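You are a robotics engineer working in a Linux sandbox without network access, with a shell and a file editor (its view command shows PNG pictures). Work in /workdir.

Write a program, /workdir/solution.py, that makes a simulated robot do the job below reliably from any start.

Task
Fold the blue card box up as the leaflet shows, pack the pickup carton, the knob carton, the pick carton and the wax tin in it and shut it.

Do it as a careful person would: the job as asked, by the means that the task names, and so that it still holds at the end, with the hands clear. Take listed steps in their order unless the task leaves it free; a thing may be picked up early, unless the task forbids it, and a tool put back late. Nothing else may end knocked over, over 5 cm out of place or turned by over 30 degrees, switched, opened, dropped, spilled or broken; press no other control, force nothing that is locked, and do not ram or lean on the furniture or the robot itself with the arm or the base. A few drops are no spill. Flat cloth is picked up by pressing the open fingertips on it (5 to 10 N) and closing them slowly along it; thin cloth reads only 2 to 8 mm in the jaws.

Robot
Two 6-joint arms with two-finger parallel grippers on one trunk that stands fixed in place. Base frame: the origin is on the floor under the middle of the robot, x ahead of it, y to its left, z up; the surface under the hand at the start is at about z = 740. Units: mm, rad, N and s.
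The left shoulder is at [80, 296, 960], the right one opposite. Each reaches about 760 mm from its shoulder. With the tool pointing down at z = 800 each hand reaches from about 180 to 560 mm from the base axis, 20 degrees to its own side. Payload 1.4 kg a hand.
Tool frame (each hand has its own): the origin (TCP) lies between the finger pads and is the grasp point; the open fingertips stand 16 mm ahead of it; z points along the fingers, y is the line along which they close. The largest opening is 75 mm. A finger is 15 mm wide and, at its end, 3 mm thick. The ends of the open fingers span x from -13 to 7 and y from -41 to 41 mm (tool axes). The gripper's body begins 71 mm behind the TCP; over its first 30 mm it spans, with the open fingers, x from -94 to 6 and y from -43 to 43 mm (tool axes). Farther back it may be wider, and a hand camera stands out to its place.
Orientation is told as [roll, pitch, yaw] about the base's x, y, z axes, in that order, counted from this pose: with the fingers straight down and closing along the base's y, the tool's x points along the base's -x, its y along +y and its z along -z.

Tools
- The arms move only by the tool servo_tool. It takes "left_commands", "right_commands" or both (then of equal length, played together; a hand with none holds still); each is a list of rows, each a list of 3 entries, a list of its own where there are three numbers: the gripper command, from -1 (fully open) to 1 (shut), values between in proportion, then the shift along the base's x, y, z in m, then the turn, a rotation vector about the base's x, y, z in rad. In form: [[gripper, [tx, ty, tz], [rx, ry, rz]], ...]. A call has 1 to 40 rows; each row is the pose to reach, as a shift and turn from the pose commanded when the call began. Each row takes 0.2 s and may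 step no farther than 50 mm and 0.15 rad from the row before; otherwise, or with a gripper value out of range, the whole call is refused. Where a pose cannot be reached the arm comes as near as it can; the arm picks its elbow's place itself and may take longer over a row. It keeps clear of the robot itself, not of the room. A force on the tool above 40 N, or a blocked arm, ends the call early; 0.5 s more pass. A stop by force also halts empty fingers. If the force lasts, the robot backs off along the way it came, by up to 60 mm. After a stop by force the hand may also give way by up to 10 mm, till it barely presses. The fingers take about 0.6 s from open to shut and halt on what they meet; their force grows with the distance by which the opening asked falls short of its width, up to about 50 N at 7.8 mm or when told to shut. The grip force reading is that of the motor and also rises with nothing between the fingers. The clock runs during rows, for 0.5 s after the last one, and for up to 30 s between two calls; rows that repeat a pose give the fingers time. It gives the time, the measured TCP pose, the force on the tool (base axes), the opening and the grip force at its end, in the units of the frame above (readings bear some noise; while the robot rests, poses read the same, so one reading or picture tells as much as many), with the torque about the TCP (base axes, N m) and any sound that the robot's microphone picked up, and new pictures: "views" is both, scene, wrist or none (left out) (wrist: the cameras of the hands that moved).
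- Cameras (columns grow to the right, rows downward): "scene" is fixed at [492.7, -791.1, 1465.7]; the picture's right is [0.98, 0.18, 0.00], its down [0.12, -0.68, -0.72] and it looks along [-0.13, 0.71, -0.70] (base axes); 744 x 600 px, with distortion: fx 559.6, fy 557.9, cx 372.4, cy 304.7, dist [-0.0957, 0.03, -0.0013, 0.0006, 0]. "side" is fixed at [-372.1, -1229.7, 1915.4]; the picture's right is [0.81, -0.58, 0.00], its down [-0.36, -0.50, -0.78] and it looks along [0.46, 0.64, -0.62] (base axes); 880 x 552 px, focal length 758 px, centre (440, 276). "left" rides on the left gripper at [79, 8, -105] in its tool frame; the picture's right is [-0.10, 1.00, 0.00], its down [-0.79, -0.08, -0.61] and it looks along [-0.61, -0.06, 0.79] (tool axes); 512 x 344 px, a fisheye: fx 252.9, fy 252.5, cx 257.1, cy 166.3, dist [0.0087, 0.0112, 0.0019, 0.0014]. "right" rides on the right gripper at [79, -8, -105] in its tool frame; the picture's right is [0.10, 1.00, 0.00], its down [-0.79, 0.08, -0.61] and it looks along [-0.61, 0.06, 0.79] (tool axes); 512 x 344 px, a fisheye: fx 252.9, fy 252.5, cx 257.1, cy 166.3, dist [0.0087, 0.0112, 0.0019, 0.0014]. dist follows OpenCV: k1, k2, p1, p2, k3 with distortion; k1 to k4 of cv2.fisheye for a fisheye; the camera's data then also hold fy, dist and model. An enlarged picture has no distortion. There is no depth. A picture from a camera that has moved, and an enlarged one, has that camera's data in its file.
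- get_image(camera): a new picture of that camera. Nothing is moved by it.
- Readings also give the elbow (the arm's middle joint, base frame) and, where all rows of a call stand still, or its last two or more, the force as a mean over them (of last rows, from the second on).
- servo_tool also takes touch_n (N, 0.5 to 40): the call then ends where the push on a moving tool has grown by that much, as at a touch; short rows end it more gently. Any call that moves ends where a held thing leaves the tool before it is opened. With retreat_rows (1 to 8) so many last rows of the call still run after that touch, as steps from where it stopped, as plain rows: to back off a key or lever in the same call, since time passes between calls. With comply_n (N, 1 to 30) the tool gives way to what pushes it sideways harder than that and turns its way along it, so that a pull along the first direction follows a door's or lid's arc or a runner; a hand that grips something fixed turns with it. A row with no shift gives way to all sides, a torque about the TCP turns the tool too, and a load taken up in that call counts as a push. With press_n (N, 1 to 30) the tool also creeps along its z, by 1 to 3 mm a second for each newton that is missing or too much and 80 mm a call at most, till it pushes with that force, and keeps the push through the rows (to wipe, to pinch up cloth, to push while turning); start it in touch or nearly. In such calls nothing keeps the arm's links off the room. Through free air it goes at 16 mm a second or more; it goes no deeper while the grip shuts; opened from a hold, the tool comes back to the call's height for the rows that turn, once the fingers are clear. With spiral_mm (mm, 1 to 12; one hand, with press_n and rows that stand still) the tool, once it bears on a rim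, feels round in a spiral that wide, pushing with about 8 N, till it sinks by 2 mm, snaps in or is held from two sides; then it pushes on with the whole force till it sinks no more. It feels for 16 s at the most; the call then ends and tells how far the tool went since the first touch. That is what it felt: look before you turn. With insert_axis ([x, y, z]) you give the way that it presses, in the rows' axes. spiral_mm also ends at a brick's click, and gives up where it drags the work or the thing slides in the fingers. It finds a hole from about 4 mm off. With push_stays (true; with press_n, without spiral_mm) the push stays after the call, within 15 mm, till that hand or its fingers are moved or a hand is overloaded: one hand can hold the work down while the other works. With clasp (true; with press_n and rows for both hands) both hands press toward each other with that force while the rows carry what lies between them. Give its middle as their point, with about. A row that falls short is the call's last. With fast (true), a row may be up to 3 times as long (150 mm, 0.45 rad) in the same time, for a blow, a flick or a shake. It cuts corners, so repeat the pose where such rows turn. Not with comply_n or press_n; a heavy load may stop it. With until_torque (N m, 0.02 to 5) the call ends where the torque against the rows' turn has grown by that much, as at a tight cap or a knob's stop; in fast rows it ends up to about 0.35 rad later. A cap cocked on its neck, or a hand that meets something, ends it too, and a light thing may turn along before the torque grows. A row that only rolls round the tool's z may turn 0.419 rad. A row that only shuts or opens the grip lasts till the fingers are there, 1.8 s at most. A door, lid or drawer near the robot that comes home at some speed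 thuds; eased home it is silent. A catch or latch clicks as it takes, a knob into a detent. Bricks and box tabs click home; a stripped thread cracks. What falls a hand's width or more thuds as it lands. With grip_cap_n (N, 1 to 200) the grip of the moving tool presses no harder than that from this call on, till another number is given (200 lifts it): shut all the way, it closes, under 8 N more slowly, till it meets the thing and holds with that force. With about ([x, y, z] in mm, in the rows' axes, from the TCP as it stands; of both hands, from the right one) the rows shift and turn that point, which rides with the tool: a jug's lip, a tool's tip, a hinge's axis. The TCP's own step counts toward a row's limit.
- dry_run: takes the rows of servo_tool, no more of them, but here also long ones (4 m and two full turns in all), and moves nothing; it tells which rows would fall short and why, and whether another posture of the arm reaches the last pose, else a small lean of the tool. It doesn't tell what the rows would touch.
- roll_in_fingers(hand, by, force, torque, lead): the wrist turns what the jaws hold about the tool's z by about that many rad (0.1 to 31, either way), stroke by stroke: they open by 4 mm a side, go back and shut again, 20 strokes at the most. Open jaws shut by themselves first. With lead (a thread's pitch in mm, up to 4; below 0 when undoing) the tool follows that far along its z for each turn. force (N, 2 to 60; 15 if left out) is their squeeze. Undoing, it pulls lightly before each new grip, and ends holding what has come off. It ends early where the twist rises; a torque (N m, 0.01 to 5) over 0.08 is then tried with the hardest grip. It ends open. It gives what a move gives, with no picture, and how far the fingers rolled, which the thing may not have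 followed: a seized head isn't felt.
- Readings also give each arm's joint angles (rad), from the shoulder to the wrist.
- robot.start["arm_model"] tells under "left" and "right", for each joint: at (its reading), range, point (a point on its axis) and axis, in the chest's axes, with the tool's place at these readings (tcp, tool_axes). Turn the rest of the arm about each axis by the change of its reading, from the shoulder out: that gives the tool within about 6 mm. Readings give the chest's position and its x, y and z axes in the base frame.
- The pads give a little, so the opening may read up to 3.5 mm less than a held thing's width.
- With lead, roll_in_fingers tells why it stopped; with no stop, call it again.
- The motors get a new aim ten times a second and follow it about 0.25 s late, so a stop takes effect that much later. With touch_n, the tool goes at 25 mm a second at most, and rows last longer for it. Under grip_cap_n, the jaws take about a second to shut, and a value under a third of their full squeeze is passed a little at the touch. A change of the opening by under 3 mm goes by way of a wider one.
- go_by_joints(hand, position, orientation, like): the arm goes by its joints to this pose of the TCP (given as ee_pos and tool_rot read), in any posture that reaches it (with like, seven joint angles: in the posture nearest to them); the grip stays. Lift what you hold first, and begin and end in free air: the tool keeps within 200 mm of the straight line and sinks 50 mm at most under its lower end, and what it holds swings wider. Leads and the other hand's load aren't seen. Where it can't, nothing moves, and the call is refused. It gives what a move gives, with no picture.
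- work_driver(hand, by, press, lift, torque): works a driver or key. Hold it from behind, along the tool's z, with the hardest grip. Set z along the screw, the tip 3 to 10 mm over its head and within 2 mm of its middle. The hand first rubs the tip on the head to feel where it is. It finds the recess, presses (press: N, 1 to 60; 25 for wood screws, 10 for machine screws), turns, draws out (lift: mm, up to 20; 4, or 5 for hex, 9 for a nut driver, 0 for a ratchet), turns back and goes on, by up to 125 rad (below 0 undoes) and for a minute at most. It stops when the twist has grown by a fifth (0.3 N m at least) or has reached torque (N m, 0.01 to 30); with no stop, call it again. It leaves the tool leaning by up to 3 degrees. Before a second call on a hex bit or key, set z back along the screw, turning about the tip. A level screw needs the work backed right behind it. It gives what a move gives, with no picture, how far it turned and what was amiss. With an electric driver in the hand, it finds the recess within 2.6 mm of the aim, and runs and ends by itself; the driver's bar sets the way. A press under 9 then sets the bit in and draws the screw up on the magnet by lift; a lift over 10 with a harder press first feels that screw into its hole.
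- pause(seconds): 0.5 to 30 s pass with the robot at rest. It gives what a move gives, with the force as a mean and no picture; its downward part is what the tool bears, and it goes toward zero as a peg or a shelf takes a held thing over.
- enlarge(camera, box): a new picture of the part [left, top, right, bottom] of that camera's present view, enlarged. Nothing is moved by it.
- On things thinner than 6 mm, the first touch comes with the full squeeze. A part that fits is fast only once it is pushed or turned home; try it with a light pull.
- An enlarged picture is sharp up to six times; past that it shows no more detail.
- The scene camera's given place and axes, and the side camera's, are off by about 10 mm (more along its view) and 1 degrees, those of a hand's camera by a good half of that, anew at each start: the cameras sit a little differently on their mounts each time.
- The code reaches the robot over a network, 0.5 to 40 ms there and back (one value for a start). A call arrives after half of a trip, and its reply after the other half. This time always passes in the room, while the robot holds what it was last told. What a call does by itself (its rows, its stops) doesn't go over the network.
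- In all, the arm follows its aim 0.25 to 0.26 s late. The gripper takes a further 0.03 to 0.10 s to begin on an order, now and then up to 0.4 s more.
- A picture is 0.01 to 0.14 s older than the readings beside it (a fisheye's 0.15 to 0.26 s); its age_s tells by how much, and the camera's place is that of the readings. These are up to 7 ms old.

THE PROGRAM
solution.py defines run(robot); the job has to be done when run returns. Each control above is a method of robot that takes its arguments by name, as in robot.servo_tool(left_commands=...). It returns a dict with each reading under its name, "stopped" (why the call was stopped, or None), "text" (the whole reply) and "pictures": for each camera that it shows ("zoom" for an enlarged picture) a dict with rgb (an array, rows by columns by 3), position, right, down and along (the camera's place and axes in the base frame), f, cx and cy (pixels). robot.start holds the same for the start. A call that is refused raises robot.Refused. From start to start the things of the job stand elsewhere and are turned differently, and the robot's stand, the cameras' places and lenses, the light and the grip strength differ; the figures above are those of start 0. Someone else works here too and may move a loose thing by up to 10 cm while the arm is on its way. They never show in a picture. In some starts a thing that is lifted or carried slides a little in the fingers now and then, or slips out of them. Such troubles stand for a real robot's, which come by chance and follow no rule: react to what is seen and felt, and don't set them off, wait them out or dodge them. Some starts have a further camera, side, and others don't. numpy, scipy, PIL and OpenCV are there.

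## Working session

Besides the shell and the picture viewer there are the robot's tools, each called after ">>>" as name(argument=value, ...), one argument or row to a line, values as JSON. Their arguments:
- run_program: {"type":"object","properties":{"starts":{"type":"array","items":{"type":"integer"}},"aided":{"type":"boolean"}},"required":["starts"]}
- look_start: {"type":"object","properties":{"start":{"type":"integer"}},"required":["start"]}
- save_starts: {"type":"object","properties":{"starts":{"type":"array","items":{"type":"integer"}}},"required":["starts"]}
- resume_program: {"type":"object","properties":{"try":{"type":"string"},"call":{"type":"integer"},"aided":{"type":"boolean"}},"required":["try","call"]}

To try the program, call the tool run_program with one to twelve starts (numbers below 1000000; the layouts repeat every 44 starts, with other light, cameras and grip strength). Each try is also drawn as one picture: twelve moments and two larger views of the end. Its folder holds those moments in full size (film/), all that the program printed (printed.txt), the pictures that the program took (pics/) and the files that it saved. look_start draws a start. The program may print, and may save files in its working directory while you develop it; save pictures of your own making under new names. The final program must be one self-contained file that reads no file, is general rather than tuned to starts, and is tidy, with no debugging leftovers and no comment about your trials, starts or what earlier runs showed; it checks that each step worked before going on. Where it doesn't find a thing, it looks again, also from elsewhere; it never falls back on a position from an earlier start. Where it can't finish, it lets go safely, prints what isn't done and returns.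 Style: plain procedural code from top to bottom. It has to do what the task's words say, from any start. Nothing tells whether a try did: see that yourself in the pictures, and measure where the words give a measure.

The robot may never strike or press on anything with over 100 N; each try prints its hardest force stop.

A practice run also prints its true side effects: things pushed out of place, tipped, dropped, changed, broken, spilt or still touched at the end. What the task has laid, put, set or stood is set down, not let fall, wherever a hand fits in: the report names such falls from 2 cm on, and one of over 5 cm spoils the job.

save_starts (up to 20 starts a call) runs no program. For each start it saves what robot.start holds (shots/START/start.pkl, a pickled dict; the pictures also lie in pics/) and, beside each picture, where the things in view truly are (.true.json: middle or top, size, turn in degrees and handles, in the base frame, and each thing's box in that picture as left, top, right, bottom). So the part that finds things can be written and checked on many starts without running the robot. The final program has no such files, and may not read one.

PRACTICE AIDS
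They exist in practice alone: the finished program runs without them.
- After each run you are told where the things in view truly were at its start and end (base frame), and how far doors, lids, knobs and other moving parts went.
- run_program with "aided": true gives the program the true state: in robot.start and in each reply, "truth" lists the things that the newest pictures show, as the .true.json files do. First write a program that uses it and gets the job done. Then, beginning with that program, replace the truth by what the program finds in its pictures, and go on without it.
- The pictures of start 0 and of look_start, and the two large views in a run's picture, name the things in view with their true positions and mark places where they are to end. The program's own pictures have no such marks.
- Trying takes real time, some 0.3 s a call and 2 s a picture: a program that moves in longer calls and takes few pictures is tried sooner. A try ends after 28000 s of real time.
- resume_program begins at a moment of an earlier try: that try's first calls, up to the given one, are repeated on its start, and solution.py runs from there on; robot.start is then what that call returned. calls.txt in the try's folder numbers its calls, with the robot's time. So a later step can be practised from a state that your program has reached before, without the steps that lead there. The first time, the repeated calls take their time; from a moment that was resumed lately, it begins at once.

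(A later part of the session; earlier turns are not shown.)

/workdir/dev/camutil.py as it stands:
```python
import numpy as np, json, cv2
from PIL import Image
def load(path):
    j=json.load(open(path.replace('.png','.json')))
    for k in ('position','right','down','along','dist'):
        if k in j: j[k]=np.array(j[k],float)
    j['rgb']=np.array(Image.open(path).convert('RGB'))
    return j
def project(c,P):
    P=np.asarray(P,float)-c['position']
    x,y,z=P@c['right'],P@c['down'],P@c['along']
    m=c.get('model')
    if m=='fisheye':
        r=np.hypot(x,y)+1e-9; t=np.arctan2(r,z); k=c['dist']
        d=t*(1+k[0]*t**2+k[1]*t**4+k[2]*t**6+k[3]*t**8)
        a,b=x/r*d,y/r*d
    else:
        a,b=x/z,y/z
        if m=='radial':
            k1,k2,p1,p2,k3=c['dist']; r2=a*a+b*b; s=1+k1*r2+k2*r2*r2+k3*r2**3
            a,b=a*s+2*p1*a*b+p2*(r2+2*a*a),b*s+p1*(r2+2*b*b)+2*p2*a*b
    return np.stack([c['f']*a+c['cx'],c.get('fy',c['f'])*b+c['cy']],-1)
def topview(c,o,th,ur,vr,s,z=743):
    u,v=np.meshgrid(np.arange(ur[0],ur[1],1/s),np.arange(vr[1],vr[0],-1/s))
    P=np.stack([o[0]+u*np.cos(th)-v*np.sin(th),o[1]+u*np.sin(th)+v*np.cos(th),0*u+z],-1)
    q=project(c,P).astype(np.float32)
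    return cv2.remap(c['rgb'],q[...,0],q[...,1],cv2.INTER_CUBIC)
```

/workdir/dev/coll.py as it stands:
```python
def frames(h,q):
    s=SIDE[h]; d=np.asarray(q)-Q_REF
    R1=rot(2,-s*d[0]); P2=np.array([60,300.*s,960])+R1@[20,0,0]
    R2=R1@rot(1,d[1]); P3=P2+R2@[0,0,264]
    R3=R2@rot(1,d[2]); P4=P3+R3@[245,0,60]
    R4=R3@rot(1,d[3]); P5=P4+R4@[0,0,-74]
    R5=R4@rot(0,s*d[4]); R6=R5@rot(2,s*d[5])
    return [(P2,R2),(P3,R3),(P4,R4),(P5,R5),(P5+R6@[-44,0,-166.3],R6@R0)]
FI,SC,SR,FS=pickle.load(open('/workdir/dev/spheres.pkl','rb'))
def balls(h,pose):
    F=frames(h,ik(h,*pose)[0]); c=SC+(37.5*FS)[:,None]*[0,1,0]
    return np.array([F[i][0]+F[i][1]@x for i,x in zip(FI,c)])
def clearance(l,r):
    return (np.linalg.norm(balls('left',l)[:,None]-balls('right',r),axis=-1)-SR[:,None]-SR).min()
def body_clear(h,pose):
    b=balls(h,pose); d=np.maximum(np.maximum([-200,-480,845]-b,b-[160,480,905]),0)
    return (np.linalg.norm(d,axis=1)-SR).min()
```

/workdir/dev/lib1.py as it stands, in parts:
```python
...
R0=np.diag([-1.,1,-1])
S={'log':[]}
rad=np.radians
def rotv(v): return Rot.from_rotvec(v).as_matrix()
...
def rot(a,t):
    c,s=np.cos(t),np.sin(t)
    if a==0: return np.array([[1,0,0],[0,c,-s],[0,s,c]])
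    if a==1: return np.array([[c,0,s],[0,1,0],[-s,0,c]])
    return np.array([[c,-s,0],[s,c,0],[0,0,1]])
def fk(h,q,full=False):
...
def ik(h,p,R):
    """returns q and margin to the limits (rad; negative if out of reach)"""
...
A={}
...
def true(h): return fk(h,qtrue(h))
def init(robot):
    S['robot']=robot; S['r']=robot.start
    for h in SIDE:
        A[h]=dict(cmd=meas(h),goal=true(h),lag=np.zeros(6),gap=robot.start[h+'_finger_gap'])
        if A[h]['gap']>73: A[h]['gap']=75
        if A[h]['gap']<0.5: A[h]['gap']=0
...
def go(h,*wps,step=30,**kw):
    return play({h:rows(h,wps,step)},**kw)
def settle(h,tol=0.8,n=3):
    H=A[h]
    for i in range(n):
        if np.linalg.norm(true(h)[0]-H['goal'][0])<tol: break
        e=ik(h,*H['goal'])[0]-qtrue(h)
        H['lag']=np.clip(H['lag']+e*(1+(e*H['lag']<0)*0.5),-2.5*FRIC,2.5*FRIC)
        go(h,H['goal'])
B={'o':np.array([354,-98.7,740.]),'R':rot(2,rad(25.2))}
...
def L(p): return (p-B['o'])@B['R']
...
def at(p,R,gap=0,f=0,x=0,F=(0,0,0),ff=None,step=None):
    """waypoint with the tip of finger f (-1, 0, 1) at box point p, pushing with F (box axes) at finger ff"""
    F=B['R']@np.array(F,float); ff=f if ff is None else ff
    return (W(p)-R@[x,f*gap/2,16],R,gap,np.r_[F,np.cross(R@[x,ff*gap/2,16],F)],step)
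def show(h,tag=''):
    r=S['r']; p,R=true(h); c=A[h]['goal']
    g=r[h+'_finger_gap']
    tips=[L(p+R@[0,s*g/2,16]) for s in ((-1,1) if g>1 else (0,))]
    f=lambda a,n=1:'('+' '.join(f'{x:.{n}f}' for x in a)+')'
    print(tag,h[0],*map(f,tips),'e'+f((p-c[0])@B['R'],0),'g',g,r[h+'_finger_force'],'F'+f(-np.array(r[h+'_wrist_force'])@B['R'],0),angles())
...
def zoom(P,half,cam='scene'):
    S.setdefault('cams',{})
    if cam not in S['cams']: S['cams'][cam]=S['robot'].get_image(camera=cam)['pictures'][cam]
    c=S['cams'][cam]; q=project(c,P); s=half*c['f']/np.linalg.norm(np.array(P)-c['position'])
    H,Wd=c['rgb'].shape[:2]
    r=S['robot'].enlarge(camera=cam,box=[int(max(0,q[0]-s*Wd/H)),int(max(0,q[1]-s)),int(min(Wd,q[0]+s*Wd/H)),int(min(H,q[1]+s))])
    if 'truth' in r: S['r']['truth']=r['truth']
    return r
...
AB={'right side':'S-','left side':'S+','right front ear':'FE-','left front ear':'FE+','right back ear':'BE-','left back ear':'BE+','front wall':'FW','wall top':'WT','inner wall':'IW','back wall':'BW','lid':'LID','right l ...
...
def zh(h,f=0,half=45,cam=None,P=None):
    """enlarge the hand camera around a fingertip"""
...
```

View /workdir/start0/pics/000_scene.png

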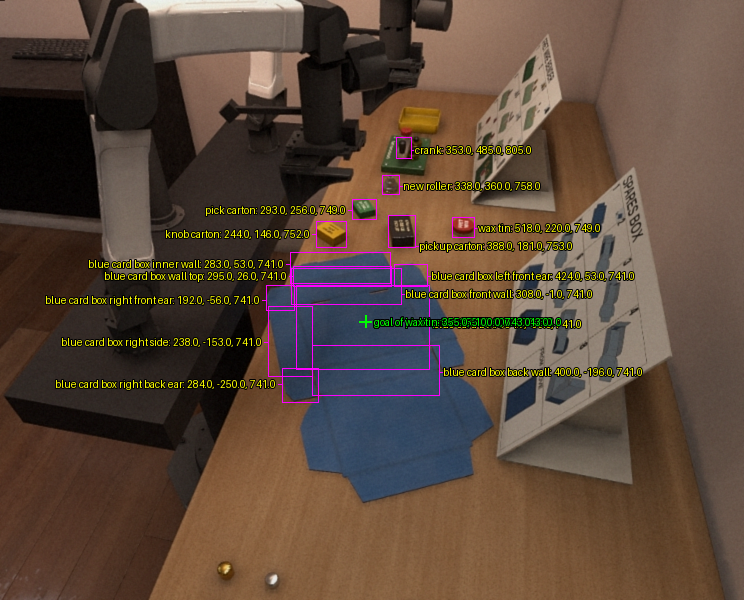

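```bash
cd /workdir; cat > /tmp/lay.py <<'E'
import json,glob,numpy as np
for s in range(20):
    T={}
    for f in glob.glob(f'shots/{s}/pics/*.true.json'):
        for t in json.load(open(f))['things']: T[t['name']]=t
    b=T.get('blue card box')
    o=f"{s:2d} "
    if b: o+=f"box({b['centre'][0]:.0f},{b['centre'][1]:.0f}) th{(b['yaw']+360)%360-180:.0f} "
    for n,t in T.items():
        if n.startswith(('blue','goal')): continue
        c=t.get('centre') or t.get('top')
        o+=f"{n.split()[0] if 'carton' in n else n.split()[-1]}({c[0]:.0f},{c[1]:.0f}) "
    print(o)
E
python3 /tmp/lay.py; cat dev/flatfit.py | head -80
```

```text
 0 box(354,-99) th25 pickup(388,181) knob(244,146) pick(293,256) tin(518,220) roller(338,360) crank(353,485) 
 1 box(471,-127) th-40 pickup(573,218) knob(370,174) pick(620,91) tin(375,103) roller(388,310) crank(403,435) nut(426,437) nut(403,470) 
 2 box(430,-201) th-9 pickup(553,105) knob(371,59) pick(621,-27) tin(318,175) nut(403,420) spacer(403,420) crank(403,385) roller(403,420) 
 3 box(419,-141) th8 pickup(705,116) knob(550,100) pick(442,144) tin(535,191) nut(453,470) spacer(453,470) crank(453,435) roller(453,470) nut(476,503) roller(476,503) 
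 4 box(425,-80) th-18 pickup(422,183) knob(546,146) pick(692,183) tin(463,352) roller(388,360) 
 5 box(376,-138) th25 pickup(516,97) knob(239,124) pick(431,266) tin(332,144) roller(338,310) crank(353,435) 
 6 box(441,-173) th-15 pickup(636,118) knob(379,177) pick(463,88) tin(539,195) roller(438,260) crank(453,385) 
 7 box(296,-186) th6 pickup(512,128) knob(495,-55) pick(494,51) tin(333,83) roller(288,210) crank(303,335) nut(326,337) 
 8 box(444,-45) th-1 pickup(653,119) knob(536,224) pick(364,236) tin(642,273) roller(388,360) 
 9 box(427,-130) th6 pickup(488,331) knob(505,110) pick(308,121) tin(671,155) roller(388,360) crank(403,485) roller(426,487) 
10 box(370,-212) th29 pickup(521,118) knob(480,55) pick(267,52) tin(196,181) nut(303,420) nut(326,387) roller(326,387) roller(303,420) crank(303,385) 
11 box(463,-170) th-6 pickup(560,206) knob(650,250) pick(480,153) tin(291,78) nut(403,520) spacer(403,520) crank(403,485) roller(403,520) nut(426,553) roller(426,553) roller(388,360) 
12 box(479,-218) th-34 pickup(616,215) knob(375,111) pick(504,228) tin(279,5) roller(388,310) crank(403,435) nut(426,437) 
13 box(428,-245) th-10 pickup(312,-31) knob(518,70) pick(287,148) tin(384,72) nut(403,370) spacer(403,370) crank(403,335) nut(426,337) roller(403,370) roller(426,403) 
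14 box(347,-134) th-32 pickup(476,96) knob(344,153) pick(444,245) tin(579,55) roller(338,260) crank(353,385) nut(376,387) roller(376,387) 
15 box(378,-160) th-4 pickup(444,135) knob(446,265) pick(280,202) tin(232,46) roller(338,310) 
16 box(435,-133) th-5 pickup(577,169) knob(304,180) pick(419,208) tin(457,315) roller(388,360) crank(403,485) nut(426,487) nut(403,520) roller(426,487) spacer(403,520) roller(403,520) 
17 box(513,-142) th-13 pickup(632,100) knob(525,232) pick(339,61) tin(420,166) roller(438,310) crank(453,435) 
18 box(385,-188) th-20 pickup(690,140) knob(508,188) pick(275,32) tin(384,171) roller(388,260) crank(403,385) nut(403,420) nut(426,387) spacer(403,420) 
19 box(464,-221) th15 pickup(407,49) knob(390,155) pick(555,103) tin(272,127) roller(388,260) crank(403,385) nut(426,387) 
import sys; sys.path.insert(0,'/workdir/dev')
from camutil import *
from scipy.spatial.transform import Rotation as Rot
from scipy.optimize import least_squares
from scipy.ndimage import map_coordinates, gaussian_filter
HALF=np.array([(0,192),(39,192),(40,195),(71,195),(72,192),(96.5,192),(98.5,141.1),(98.5,134.5),(101.5,134.5),(101.5,78.2),(103.5,78.2),(103.5,137.5),(143,137.5),(153.5,118),(153.5,78.2),(155,78.2),(155,-78.2),(153.5,-78.2),(153.5,-118),(143,-137.5),(104.5,-137.5),(104.5,-78.2),(101.5,-78.2),(101.5,-134.5),(97.1,-134.5),(97.1,-139.5),(105,-142),(117,-151),(131,-166),(143,-187),(143,-262),(97.1,-280),(97.1,-287.5),(92,-287.5),(81,-332),(0,-332)],float)
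def outline(H): return np.vstack([H,(H*[-1,1])[::-1][1:-1]])
def blueness(rgb):
    a=rgb.astype(np.float32)
    return (a[...,2]-a[...,0])/(a.sum(-1)+30)
def moved(c,x):
    d=dict(c); R=Rot.from_rotvec(x[3:6]).as_matrix()
    d['position']=c['position']+x[:3]
    for k in('right','down','along'): d[k]=R@c[k]
    return d
def samples(O,step=5):
    P=[];N=[];I=[]
    for i,(a,b) in enumerate(zip(O,np.roll(O,-1,0))):
        L=np.linalg.norm(b-a)
        if L<7: continue
        t=(b-a)/L
        for s in np.linspace(3,L-3,max(2,int(L/step))): P.append(a+t*s);N.append([-t[1],t[0]]);I.append(i)
    return np.array(P),np.array(N),np.array(I)
def W(P,pose,z=743):
    c,s=np.cos(pose[2]),np.sin(pose[2])
    return np.stack([pose[0]+c*P[:,0]-s*P[:,1],pose[1]+s*P[:,0]+c*P[:,1],0*P[:,0]+z],-1)
def fit(c,pose,H=HALF,ranges=(30,30,16,10,6,4,3,3)):
    B=gaussian_filter(blueness(c['rgb']),0.6); bl=np.median(B[B>0.05]); 
    bright=c['rgb'].astype(np.float32)
    P,N,I=samples(outline(H)); 
    slit=(abs(abs(P[:,0])-102.5)<2.6)&(abs(N[:,0])>.9)&(abs(P[:,1])<139)
    P,N,I=P[~slit],N[~slit],I[~slit]
    X=W(P,pose); X2=W(P+N,pose); x=np.zeros(6); h,w=B.shape
    E=gaussian_filter(bright[...,2]-0.8*bright[...,0],0.6)
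    for rg in ranges:
        d=moved(c,x); q=project(d,X); T=project(d,W(P+np.c_[N[:,1],-N[:,0]],pose))-q; n=np.c_[-T[:,1],T[:,0]]; n*=np.sign(((project(d,X2)-q)*n).sum(1))[:,None]; n/=np.linalg.norm(n,axis=1)[:,None]
        s=np.arange(-rg-3,rg+3.01,0.25); pts=q[:,None]+n[:,None]*s[None,:,None]
        pr=map_coordinates(E,[pts[...,1],pts[...,0]],order=1,cval=np.nan); pb=map_coordinates(B,[pts[...,1],pts[...,0]],order=1,cval=np.nan)
        g=pr[:,8:-16]-pr[:,16:-8]; g=np.where((pb[:,:-24]>0.5*bl)&(pb[:,24:]<-0.12),g,0); g=np.nan_to_num(g)
        k=g.argmax(1); ok=(g.max(1)>8)&(k>0)&(k<g.shape[1]-1)&((X-d['position'])@d['along']>20)
        e=q+n*s[12:-12][k][:,None]
        f=lambda x:np.r_[((project(moved(c,x),X[ok])-e[ok])*n[ok]).sum(1),x[:3]/30,x[3:]/0.15]
        r=least_squares(f,x,loss='cauchy',f_scale=max(0.5,rg/6),x_scale=[1,1,1,.003,.003,.003]); x=r.x
    res=f(x)[:-6]
    sc=((project(moved(c,x),X2)-project(moved(c,x),X))*n).sum(1)[ok]
    return x,moved(c,x),res,I[ok],sc
def draw(c,pose,H=HALF,k=2):
    im=cv2.resize(c['rgb'],None,fx=k,fy=k,interpolation=cv2.INTER_CUBIC)
    P,_,_=samples(outline(H),3); q=(project(c,W(P,pose))+.5)*k-.5
    for a in q: cv2.circle(im,(int(round(a[0])),int(round(a[1]))),1,(255,255,0),-1)
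    return im
```

```bash
cd /workdir; python3 -c "
import pickle,numpy as np
np.set_printoptions(precision=0,suppress=True)
FI,SC,SR,FS=pickle.load(open('dev/spheres.pkl','rb'))
for a in zip(FI,SC,SR,FS): print(*a)
"; cat runs/026*/printed.txt | tail -20; ls runs/026*/ runs/026*/film; python3 - <<'E'
import json
print(json.dumps(json.load(open('/workdir/shots/0/pics/000_scene.true.json'))['things'][:8])[:2500])
E
```

```text
1 [60.  0. 60.] 30.0 0
1 [131.  -1.  55.] 35.619401011822745 0
1 [190.   0.  60.] 28.0 0
2 [ 4. 13. -2.] 40.65631964419462 0
2 [  1. -17.  -1.] 38.084729674363004 0
2 [ 71.  -4. -79.] 35.749758152459684 0
2 [ 67.  -2. -48.] 33.22093260030421 0
3 [-10.  -5.   2.] 34.94008511171742 0
3 [  0.  -1. -26.] 30.870723439305372 0
4 [ -37.   16. -103.] 18.631749116871788 0
4 [  86.   -2. -124.] 12.003541326319837 0
4 [  41.   -0. -116.] 5.395471616201587 0
4 [ -5. -35. -79.] 9.184851630223434 0
4 [-90. -43. -81.] 8.245200381889052 0
4 [ 0. -2. 10.] 5.717857231094527 -1
4 [ -6.  -5. -21.] 5.827725877874865 -1
4 [ -6. -22. -56.] 4.841922189387392 -1
4 [-48. -13. -48.] 9.739784441365536 -1
4 [-81. -15. -58.] 11.516518513888096 -1
4 [ -7.  28. -81.] 12.446859904999503 0
4 [-85.  35. -82.] 7.296371139925335 0
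4 [-4. -7.  8.] 13.355928029386565 1
4 [  8.  12. -26.] 9.570034435152781 1
4 [ -2.  22. -58.] 11.751928915316645 1
4 [-36.  18. -52.] 9.702560065906741 1
4 [-78.  16. -62.] 14.765266505028624 1
press r (-124.4 -141.6 -1.8) (-124.4 -67.0 0.5) e(3 -0 -1) g 74.7 0.1 F(-1 -1 -17) | 
sq r (-124.2 -139.2 -1.9) (-124.4 -68.6 0.4) e(4 0 -1) g 70.6 4.6 F(1 1 -17) | box[ 0. -2.  1.] -0 t0
sq r (-124.1 -138.2 -1.6) (-124.3 -70.7 0.4) e(4 -0 -1) g 67.5 9.5 F(2 1 -17) | box[ 0. -2.  2.] -0 t0
sq r (-124.1 -137.3 -1.4) (-124.2 -72.8 0.3) e(4 -1 -1) g 64.5 10.0 F(1 1 -18) | 
(3, [0.45, 0.33, 0.07]) r (-123.7 -137.9 4.0) (-123.7 -73.7 0.5) e(4 -1 1) g 64.3 9.1 F(-1 3 -15) | BE-5.5
(10, [0.45, 0.36, 0.1]) r (-123.6 -136.5 12.0) (-123.6 -73.5 1.2) e(4 -1 1) g 64.0 7.8 F(-4 2 -13) | BE-12.9
(17, [0.4, 0.25, 0.04]) r (-123.8 -133.5 19.9) (-123.6 -72.7 1.4) e(4 0 1) g 63.6 6.0 F(2 2 -17) | BE-21.3
(25, [0.42, 0.17, 0.04]) r (-123.7 -128.5 26.7) (-123.4 -74.0 1.5) e(4 0 1) g 60.0 4.3 F(2 2 -17) | BE-28.2
TEXT right hand out of reach, approached as far as the arm can: row 3 (row 3: the arm would meet the robot's body; short by 5.0 mm and 0.052 rad)
(35, [0.1, 0.2, 0.09]) r (-123.5 -114.1 19.7) (-123.0 -77.6 2.0) e(5 -1 -5) g 40.6 0.2 F(1 1 -14) | box[1. 0. 2.] -0 t0 BE-10.0
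open r (-123.8 -143.9 36.5) (-122.9 -78.5 1.9) e(4 -9 -1) g 74.0 0.1 F(-2 -1 -12) | box[1. 0. 2.] -0 t0 BE-10.0
10s r (-123.9 -144.0 36.4) (-122.9 -78.5 1.9) e(4 -9 -1) g 74.0 0.0 F(-2 -0 -11) | BE-10.0
runs/026_start0/:
calls.txt
film
film.png
log.pkl
pics
printed.txt
solution.py

runs/026_start0/film:
00_0s.png
01_0s.png
02_6s.png
03_6s.png
04_11s.png
05_11s.png
06_18s.png
07_18s.png
08_30s.png
09_30s.png
10_30s.png
11_30s.png
[{"name": "blue card box", "centre": [354.0, -99.0, 741.0], "size": [203.0, 163.0, 3.0], "yaw": -155.0, "tilt": 0, "foot_top_z": [740.0, 743.0], "box": [296, 285, 429, 369]}, {"name": "pickup carton", "centre": [388.0, 181.0, 753.0], "size": [82.0, 46.0, 26.0], "yaw": -76.0, "tilt": 0, "foot_top_z": [740.0, 766.0], "box": [388, 215, 415, 247]}, {"name": "blue card box inside", "top": [355.0, -100.0, 743.0], "size": [176.0, 126.0], "yaw": -155.0}, {"name": "knob carton", "centre": [244.0, 146.0, 752.0], "size": [56.0, 36.0, 24.0], "yaw": -35.0, "tilt": 0, "foot_top_z": [740.0, 764.0], "box": [316, 221, 346, 247]}, {"name": "pick carton", "centre": [293.0, 256.0, 749.0], "size": [50.0, 38.0, 18.0], "yaw": 123.0, "tilt": 0, "foot_top_z": [740.0, 758.0], "box": [352, 199, 376, 219]}, {"name": "wax tin", "centre": [518.0, 220.0, 749.0], "size": [47.0, 47.0, 19.0], "yaw": 92.0, "tilt": 0, "foot_top_z": [740.0, 759.0], "box": [452, 217, 474, 237]}, {"name": "blue card box right front ear", "centre": [192.0, -56.0, 741.0], "handles": [[187.0, -34.0, 741.0]], "moves": "turns", "axis": [0.9, 0.43, 0.0], "pivot": [204.0, -83.0, 741.0], "now": -0.0, "shut_open": [90.0, 0.0], "box": [266, 285, 294, 310]}, {"name": "blue card box right side", "centre": [238.0, -153.0, 741.0], "moves": "turns", "axis": [-0.43, 0.9, 0.0], "pivot": [262.0, -142.0, 741.0], "now":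 -0.0, "shut_open": [90.0, 0.0], "box": [268, 306, 312, 376]}]
```

```bash
cd /workdir; python3 - <<'E'
from PIL import Image
im=Image.new('RGB',(1488,1200))
for i,s in enumerate((7,13,17,10)):
    im.paste(Image.open(f'shots/{s}/pics/000_scene.png').convert('RGB').resize((744,600)),(i%2*744,i//2*600))
im.save('/tmp/m.png')
E
```

```text
(no output)
```

View /tmp/m.png

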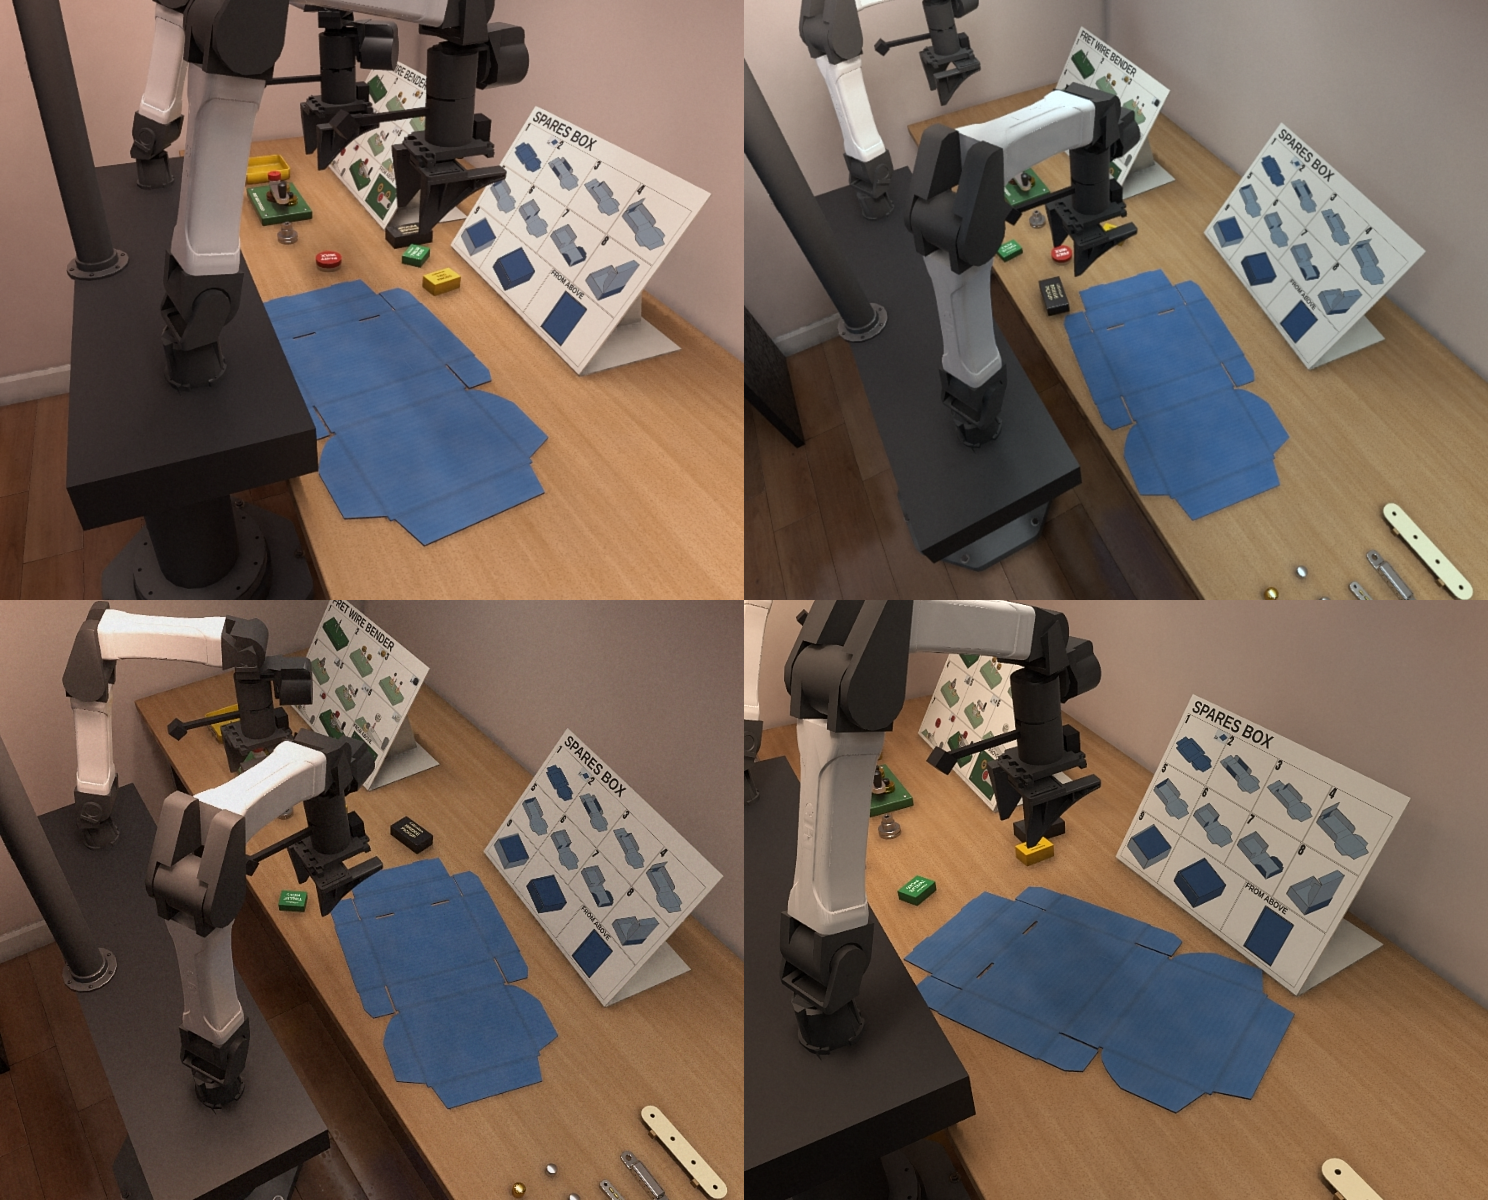

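```bash
cd /workdir; cat > dev/lib2.py <<'E'
# articulated box
PAN={'FW':('F',0,81.4,0,1),'WT':('FW',0,134.5,0,1),'IW':('WT',0,141.1,0,1),'BW':('F',0,-81.4,0,-1),'LID':('BW',0,-134.5,0,-1),'FL':('LID',0,-287.5,0,-1)}
for s_,n_ in((1,'+'),(-1,'-')):
    PAN.update({'S'+n_:('F',101.5*s_,0,s_,0),'FE'+n_:('S'+n_,0,78.2,0,1),'BE'+n_:('S'+n_,0,-78.2,0,-1),'W'+n_:('LID',97.1*s_,0,s_,0)})
SG={1:'+',-1:'-'}
def frame(n,st):
    if n=='F':
        R=rot(2,rad(st['th'])); t=np.array([st['x'],st['y'],741.5+st.get('z',0)])
        a=st.get('pitch',0)
        if a:
            c=np.array([0,81.4*np.sign(a),0]); Q=rot(0,-rad(a)); R,t=R@Q,t+R@(c-Q@c)
        return R,t
    par,u,v,du,dv=PAN[n]; R,t=frame(par,st); Q=rotv(rad(st.get(n,0))*np.array([dv,-du,0.])); c=np.array([u,v,0.])
    return R@Q,t+R@(c-Q@c)
def pt(n,st,u,v,w=0):
    R,t=frame(n,st); return R@[u,v,w]+t
def pinch(n,st,tip,a,flip,gap,back=0,F=(0,0,0),tilt=0,w=0,step=None):
    """fingertips at tip on panel n, wrist toward direction a (deg from +u); flip: tool y along +w or -w; tilt lifts the wrist toward +w"""
    R,t=frame(n,st); d=np.array([np.cos(rad(a)),np.sin(rad(a)),0]); e=np.array([0,0,1.])
    z=-(d*np.cos(rad(tilt))+e*np.sin(rad(tilt))); y=flip*(e*np.cos(rad(tilt))-d*np.sin(rad(tilt)))
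    H=R@np.c_[np.cross(y,z),y,z]; p=R@([*tip,w]+d*back)+t
    F=np.array(F,float)
    return (p-H@[-3,0,16],H,gap,np.r_[F,np.cross(H@[-3,0,16],F)],step)
def path(a,b,n):
    ks=set(a)|set(b)
    return [{k:a.get(k,0)+(b.get(k,0)-a.get(k,0))*(i+1)/n for k in ks} for i in range(n)]
ST={}
def sense(pic=True):
    """state from the truth"""
    if pic and not S['robot'].__class__.__name__=='Mock':
        zoom(np.array([ST.get('x',354),ST.get('y',-99)-60,760]),210)
    for t in S['r'].get('truth',[]):
        n=t['name']
        if S['robot'].__class__.__name__=='Mock' and ST: break
        if n=='blue card box': ST.update(x=t['centre'][0],y=t['centre'][1],th=(t['yaw']+360)%360-180)
        elif 'now' in t and 'blue' in n: ST[AB[n[14:]]]=t['now']*SIGN.get(AB[n[14:]],1)
    usebox(ST)
    print('ST',' '.join(f'{k}={v:.0f}' for k,v in ST.items() if abs(v)>1))
    return dict(ST)
SIGN={}
def usebox(st): B.update(o=np.array([st['x'],st['y'],740.]),R=rot(2,rad(st['th'])))
def expect(**k):
    ST.update(k)
def raise_to(h,z=900):
    p,R=A[h]['goal']; return (np.r_[p[:2],max(z,p[2])],R)
def travel(h,w,z=880,**k):
    """go over the top to waypoint w, by joint-space interpolation"""
    p,R=A[h]['goal']; a=(np.r_[p[:2],max(z,p[2])],R); b=(np.r_[w[0][:2],max(z,w[0][2])],w[1])
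    for lo in np.arange(0,150,15):
        a=(np.r_[p[:2],max(z-lo,p[2])],R)
        if ik(h,*a)[1]>0.04: break
    for lo in np.arange(0,150,15):
        b=(np.r_[w[0][:2],max(z-lo,w[0][2])],w[1])
        if ik(h,*b)[1]>0.04: break
    qa,qb=ik(h,*a)[0],ik(h,*b)[0]; n=int(np.abs(qb-qa).max()/0.2)+1
    mid=[fk(h,qa+(qb-qa)*(i+1)/n) for i in range(n)]
    mid=[(np.r_[m[0][:2],max(m[0][2],min(a[0][2],b[0][2]))],m[1],w[2]) for m in mid]
    return [a]+mid+[w]
E
python3 - <<'E'
import json,glob
seen={}
for f in glob.glob('/workdir/shots/0/pics/*.true.json'):
    for t in json.load(open(f))['things']:
        if 'now' in t and 'blue' in t['name']: seen[t['name']]=(t['axis'],t['shut_open'])
for k,v in seen.items(): print(k,v)
E
cat > dev/e9.py <<'E'
def roll_ear(h,s,pitch=0):
    u=128*s; N=-16; c=-104; g=75
    O=lambda a: B['R']@rot(0,-rad(a))@rot(1,rad(pitch))@R0
    R=O(-2.3)
    go(h,*travel(h,at((u,c,40),R,g,x=-3)),at((u,c,8),R,g,x=-3)); settle(h)
    go(h,at((u,c,0),R,g,x=-3,F=(0,0,N)),step=3); show(h,'press')
    for g in (70,66,62.5): go(h,at((u,c,0),R,g,x=-3,F=(0,0,N)))
    show(h,'sq')
    v=L(true(h)[0]+true(h)[1]@[0,S['r'][h+'_finger_gap']/2,16])[1]
    for a,cp in ((10,7),(25,7),(40,7),(52,7),(62,7)):
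        g=S['r'][h+'_finger_gap']
        w=list(at((u,v,1),O(a),g,1,x=-3,F=(0,0,N))); w[2]=A[h]['gap']=40
        go(h,w,grip_cap_n=cp,step=3); show(h,a)
        if S['r'][h+'_finger_gap']<44: break
    zh(h,0,55); A[h]['gap']=g
    go(h,at((u,v,1),O(a),75,1,x=-3,F=(0,0,N)),at((u,v,1),O(a),75,1,x=-3),at((u,v+5,40),O(a),75,1,x=-3),step=10,grip_cap_n=200); show(h,'open')
def run(robot):
    init(robot); h='right'; st=sense(False)
    roll_ear(h,1,-5)
    sense()
E
cat dev/lib1.py dev/lib2.py dev/e9.py > solution.py; python3 dev/mock.py
```

```text
blue card box right front ear ([0.9, 0.43, 0.0], [90.0, 0.0])
blue card box right side ([-0.43, 0.9, 0.0], [90.0, 0.0])
blue card box front wall ([0.9, 0.43, 0.0], [90.0, 0.0])
blue card box wall top ([0.9, 0.43, 0.0], [90.0, 0.0])
blue card box inner wall ([0.9, 0.43, 0.0], [90.0, 0.0])
blue card box right back ear ([-0.9, -0.43, 0.0], [90.0, 0.0])
blue card box back wall ([-0.9, -0.43, 0.0], [90.0, 0.0])
blue card box left front ear ([0.9, 0.43, 0.0], [90.0, 0.0])
ST x=354 y=-99 th=25
ST x=354 y=-99 th=25
mock ok 10 calls 14 s
tight (call: arms, body) {}
```

>>> run_program(
  starts=[0],
  aided=true,
)

```text
start 0: the program ran to its end; ended at 17 s after 14 calls; force stops 0; side effects: none; picture: runs/027_start0/film.png
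truly, at the start (base frame, mm): blue card box middle [354.0, -99.0, 741.0], turned -155.0 degrees; pickup carton middle [388.0, 181.0, 753.0], turned -76.0 degrees; blue card box inside top [355.0, -100.0, 743.0], turned -155.0 degrees; knob carton middle [244.0, 146.0, 752.0], turned -35.0 degrees; pick carton middle [293.0, 256.0, 749.0], turned 123.0 degrees; wax tin middle [518.0, 220.0, 749.0], turned 92.0 degrees; blue card box right front ear middle [192.0, -56.0, 741.0], turned to -0.0 degrees (shut 90.0, open 0.0); blue card box right side middle [238.0, -153.0, 741.0], turned to -0.0 degrees (shut 90.0, open 0.0); blue card box front wall middle [308.0, -1.0, 741.0], turned to -0.0 degrees (shut 90.0, open 0.0); blue card box wall top middle [295.0, 26.0, 741.0], turned to 0.0 degrees (shut 90.0, open 0.0); new roller middle [338.0, 360.0, 758.0], turned -70.0 degrees; blue card box inner wall middle [283.0, 53.0, 741.0], turned to 0.0 degrees (shut 90.0, open 0.0); blue card box right back ear middle [284.0, -250.0, 741.0], turned to 0.0 degrees (shut 90.0, open 0.0); blue card box back wall middle [400.0, -196.0, 741.0], turned to -0.0 degrees (shut 90.0, open 0.0); crank middle [353.0, 485.0, 805.0], turned -90.0 degrees; blue card box left front ear middle [424.0, 53.0, 741.0], turned to -0.0 degrees (shut 90.0, open 0.0)
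truly, at the end (base frame, mm): blue card box middle [355.0, -100.0, 742.0], turned -155.0 degrees; pickup carton middle [388.0, 181.0, 753.0], turned -76.0 degrees; blue card box inside top [356.0, -102.0, 743.0], turned -155.0 degrees; knob carton middle [244.0, 146.0, 752.0], turned -35.0 degrees; pick carton middle [293.0, 256.0, 749.0], turned 123.0 degrees; wax tin middle [518.0, 220.0, 749.0], turned 92.0 degrees; blue card box left back ear middle [517.0, -144.0, 742.0], turned to 0.6 degrees (shut 90.0, open 0.0); blue card box left side middle [472.0, -46.0, 742.0], turned to 0.0 degrees (shut 90.0, open 0.0); blue card box left lid wing middle [552.0, -245.0, 742.0], turned to 0.0 degrees (shut 90.0, open 0.0); blue card box back wall middle [401.0, -198.0, 742.0], turned to 0.1 degrees (shut 90.0, open 0.0); blue card box lid middle [444.0, -292.0, 742.0], turned to -0.1 degrees (shut 90.0, open 0.0); box leaflet middle [710.0, -131.0, 873.0], turned -94.0 degrees; blue card box left front ear middle [426.0, 51.0, 742.0], turned to -0.0 degrees (shut 90.0, open 0.0); blue card box front wall middle [310.0, -2.0, 742.0], turned to -0.0 degrees (shut 90.0, open 0.0); blue card box lid flap middle [485.0, -381.0, 742.0], turned to 0.0 degrees (shut 90.0, open 0.0); blue card box right back ear middle [284.0, -251.0, 742.0], turned to 0.0 degrees (shut 90.0, open 0.0)
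truly, parts that move: blue card box right front ear turns from 90 (shut) to 0 (open) degrees: -0 at the start, -0 to -0 on the way, -0 at the end; blue card box right side turns from 90 (shut) to 0 (open) degrees: -0 at the start, -0 to -0 on the way, -0 at the end; blue card box front wall turns from 90 (shut) to 0 (open) degrees: -0 at the start, -0 to -0 on the way, -0 at the end; blue card box wall top turns from 90 (shut) to 0 (open) degrees: 0 at the start, 0 to 0 on the way, 0 at the end; blue card box inner wall turns from 90 (shut) to 0 (open) degrees: 0 at the start, 0 to 0 on the way, 0 at the end; blue card box right back ear turns from 90 (shut) to 0 (open) degrees: 0 at the start, 0 to 0 on the way, 0 at the end; blue card box back wall turns from 90 (shut) to 0 (open) degrees: -0 at the start, -0 to 0.1 on the way, 0.1 at the end; blue card box left front ear turns from 90 (shut) to 0 (open) degrees: -0 at the start, -0 to -0 on the way, -0 at the end
ST x=354 y=-99 th=25
press r (122.4 -141.9 -3.3) (122.2 -67.2 -1.0) e(-3 -0 -2) g 74.8 0.1 F(-3 0 -17) | 
sq r (122.5 -136.7 -3.4) (122.5 -74.2 -1.1) e(-2 -1 -2) g 62.5 2.3 F(1 -0 -18) | box[ 0. -1.  1.] 0 t0
10 r (123.1 -123.4 7.5) (123.2 -78.7 -0.0) e(-2 4 -2) g 45.3 0.0 F(5 1 -14) | box[ 0. -1.  1.] 0 t0
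25 r (123.5 -111.9 16.3) (123.2 -76.8 0.4) e(-2 0 -2) g 38.5 0.1 F(6 2 -15) | box[ 0. -1.  1.] 0 t0
open r (122.9 -138.8 72.0) (122.9 -71.5 39.3) e(-2 -2 -0) g 74.8 0.0 F(2 2 2) | box[ 0. -1.  2.] 0 t0
ST x=355 y=-100 th=25
```

```bash
cd /workdir; cat > dev/e9.py <<'E'
def attempt(h,s,pitch,lean,N,ff,first=False):
    u=126*s; c=-104; g=75
    O=lambda a: B['R']@rot(0,-rad(a))@rot(1,rad(pitch))@R0
    R=O(lean)
    if first: go(h,*travel(h,at((u,c,40),R,g,x=-3)))
    go(h,at((u,c,9),R,g,x=-3)); settle(h)
    go(h,at((u,c,0),R,g,x=-3,F=(0,0,N),ff=ff),step=3); show(h,(pitch,lean,N,ff))
    o=[]
    for g in (71,67.5,64,60.5):
        r=go(h,at((u,c,0),R,g,x=-3,F=(0,0,N),ff=ff)); o.append((r[h+'_finger_gap'],r[h+'_finger_force']))
        if g==64: zh(h,-1,20)
    print(o); show(h,'sq')
    go(h,at((u,c,0),R,75,x=-3,F=(0,0,N),ff=ff),at((u,c,20),R,75,x=-3)); sense(False)
def run(robot):
    init(robot); h='right'; st=sense(False)
    attempt(h,1,-5,-2.3,-16,0,True)
    attempt(h,1,0,-2.3,-16,0)
    attempt(h,1,-5,-4,-16,0)
    attempt(h,1,0,-4,-16,0)
    attempt(h,1,-10,-4,-16,0)
    attempt(h,1,-5,-2.3,-16,-0.5)
E
cat dev/lib1.py dev/lib2.py dev/e9.py > solution.py; python3 dev/mock.py | tail -3
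```

```text
ST x=354 y=-99 th=25
mock ok 61 calls 59 s
tight (call: arms, body) {}
```

>>> run_program(
  starts=[0],
  aided=true,
)

```text
start 0: the program ran to its end; ended at 67 s after 64 calls; force stops 0; side effects: none; picture: runs/028_start0/film.png
truly, at the start (base frame, mm): blue card box middle [354.0, -99.0, 741.0], turned -155.0 degrees; pickup carton middle [388.0, 181.0, 753.0], turned -76.0 degrees; blue card box inside top [355.0, -100.0, 743.0], turned -155.0 degrees; knob carton middle [244.0, 146.0, 752.0], turned -35.0 degrees; pick carton middle [293.0, 256.0, 749.0], turned 123.0 degrees; wax tin middle [518.0, 220.0, 749.0], turned 92.0 degrees; blue card box right front ear middle [192.0, -56.0, 741.0], turned to -0.0 degrees (shut 90.0, open 0.0); blue card box right side middle [238.0, -153.0, 741.0], turned to -0.0 degrees (shut 90.0, open 0.0); blue card box front wall middle [308.0, -1.0, 741.0], turned to -0.0 degrees (shut 90.0, open 0.0); blue card box wall top middle [295.0, 26.0, 741.0], turned to 0.0 degrees (shut 90.0, open 0.0); new roller middle [338.0, 360.0, 758.0], turned -70.0 degrees; blue card box inner wall middle [283.0, 53.0, 741.0], turned to 0.0 degrees (shut 90.0, open 0.0); blue card box right back ear middle [284.0, -250.0, 741.0], turned to 0.0 degrees (shut 90.0, open 0.0); blue card box back wall middle [400.0, -196.0, 741.0], turned to -0.0 degrees (shut 90.0, open 0.0); crank middle [353.0, 485.0, 805.0], turned -90.0 degrees; blue card box left front ear middle [424.0, 53.0, 741.0], turned to -0.0 degrees (shut 90.0, open 0.0)
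truly, at the end (base frame, mm): blue card box middle [355.0, -102.0, 741.0], turned -155.0 degrees; pickup carton middle [388.0, 181.0, 753.0], turned -76.0 degrees; blue card box inside top [356.0, -104.0, 743.0], turned -155.0 degrees; knob carton middle [244.0, 146.0, 752.0], turned -35.0 degrees; pick carton middle [293.0, 256.0, 749.0], turned 123.0 degrees; wax tin middle [518.0, 220.0, 749.0], turned 92.0 degrees; blue card box left back ear middle [516.0, -147.0, 742.0], turned to 0.4 degrees (shut 90.0, open 0.0); blue card box left side middle [472.0, -49.0, 742.0], turned to 0.0 degrees (shut 90.0, open 0.0); blue card box left lid wing middle [551.0, -249.0, 742.0], turned to 0.1 degrees (shut 90.0, open 0.0); blue card box back wall middle [400.0, -201.0, 742.0], turned to 0.1 degrees (shut 90.0, open 0.0); blue card box lid middle [443.0, -294.0, 742.0], turned to -0.2 degrees (shut 90.0, open 0.0); box leaflet middle [710.0, -131.0, 873.0], turned -94.0 degrees; blue card box left front ear middle [427.0, 49.0, 742.0], turned to 0.0 degrees (shut 90.0, open 0.0); blue card box lid flap middle [484.0, -384.0, 742.0], turned to 0.0 degrees (shut 90.0, open 0.0); blue card box front wall middle [310.0, -4.0, 742.0], turned to 0.1 degrees (shut 90.0, open 0.0); blue card box right back ear middle [284.0, -253.0, 742.0], turned to 0.2 degrees (shut 90.0, open 0.0)
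truly, parts that move: blue card box right front ear turns from 90 (shut) to 0 (open) degrees: -0 at the start, -0 to -0 on the way, -0 at the end; blue card box right side turns from 90 (shut) to 0 (open) degrees: -0 at the start, -0 to -0 on the way, -0 at the end; blue card box front wall turns from 90 (shut) to 0 (open) degrees: -0 at the start, -0 to 0.1 on the way, 0.1 at the end; blue card box wall top turns from 90 (shut) to 0 (open) degrees: 0 at the start, 0 to 0 on the way, 0 at the end; blue card box inner wall turns from 90 (shut) to 0 (open) degrees: 0 at the start, 0 to 0 on the way, 0 at the end; blue card box right back ear turns from 90 (shut) to 0 (open) degrees: 0 at the start, 0 to 0.2 on the way, 0.2 at the end; blue card box back wall turns from 90 (shut) to 0 (open) degrees: -0 at the start, -0 to 0.2 on the way, 0.1 at the end; blue card box left front ear turns from 90 (shut) to 0 (open) degrees: -0 at the start, -0 to -0 on the way, 0 at the end
ST x=354 y=-99 th=25
(-5, -2.3, -16, 0) r (121.3 -142.2 -3.5) (121.3 -67.5 -1.0) e(-2 -1 -2) g 74.8 0.1 F(-5 -1 -18) | 
[(71.4, 3.2), (68.4, 4.9), (64.5, 0.3), (60.8, 1.0)]
sq r (121.6 -136.9 -3.5) (121.7 -76.1 -1.1) e(-1 -2 -2) g 60.8 1.0 F(-6 -0 -18) | box[ 0. -1.  1.] 0 t0
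ST x=354 y=-99 th=25
(0, -2.3, -16, 0) r (122.1 -142.2 -3.9) (122.1 -67.7 -1.6) e(-1 -1 -3) g 74.5 0.1 F(4 -1 -17) | 
[(72.1, 3.0), (68.0, 3.7), (65.5, 7.7), (62.1, 7.7)]
sq r (122.3 -136.3 -3.8) (122.3 -74.2 -1.7) e(-1 -1 -3) g 62.1 7.7 F(4 0 -17) | box[ 0. -1.  2.] 0 t0
ST x=353 y=-100 th=25
(-5, -4, -16, 0) r (122.5 -143.3 -3.3) (122.5 -68.6 -0.1) e(-0 -2 -1) g 74.8 0.1 F(2 -1 -16) | 
[(70.6, 0.0), (68.2, 2.2), (65.0, 3.4), (60.9, 0.1)]
sq r (122.6 -138.5 -3.2) (122.6 -77.6 -0.7) e(-0 -4 -2) g 60.9 0.1 F(-1 0 -16) | box[ 1. -2.  1.] 0 t0
ST x=354 y=-101 th=25
(0, -4, -16, 0) r (122.8 -142.6 -3.8) (122.9 -68.2 0.1) e(-0 -1 -2) g 74.5 0.2 F(-2 -2 -16) | 
[(70.3, 0.1), (67.3, 0.1), (64.3, 0.1), (61.0, 4.4)]
sq r (123.0 -140.1 -4.2) (123.1 -79.2 -1.6) e(0 -5 -3) g 61.0 4.4 F(6 -1 -16) | box[ 1. -2.  2.] -1 t0
ST x=355 y=-102 th=24
(-10, -4, -16, 0) r (120.5 -142.0 -2.7) (120.3 -67.4 1.2) e(-2 -0 -0) g 74.7 0.0 F(-1 -2 -18) | 
[(70.5, 0.1), (67.6, 0.8), (63.9, 0.6), (61.2, 1.4)]
sq r (120.7 -138.8 -2.9) (120.5 -77.6 -0.4) e(-2 -4 -1) g 61.2 1.4 F(-0 -0 -18) | box[ 1. -2.  1.] 0 t0
ST x=356 y=-103 th=24
(-5, -2.3, -16, -0.5) r (121.5 -141.4 -3.5) (121.7 -66.7 -0.6) e(-1 -0 -2) g 74.8 0.1 F(-0 -1 -16) | 
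[(71.1, 1.2), (67.5, 2.5), (65.0, 2.7), (61.0, 2.6)]
sq r (121.7 -134.2 -3.4) (122.0 -73.2 -1.0) e(-1 0 -2) g 61.0 2.6 F(2 -1 -17) | 
ST x=355 y=-102 th=25
```

```bash
cd /workdir; python3 dev/mont.py last '*zoom' 3 500 0.6 0:6
```

```text
/workdir/runs/028_start0 6
```

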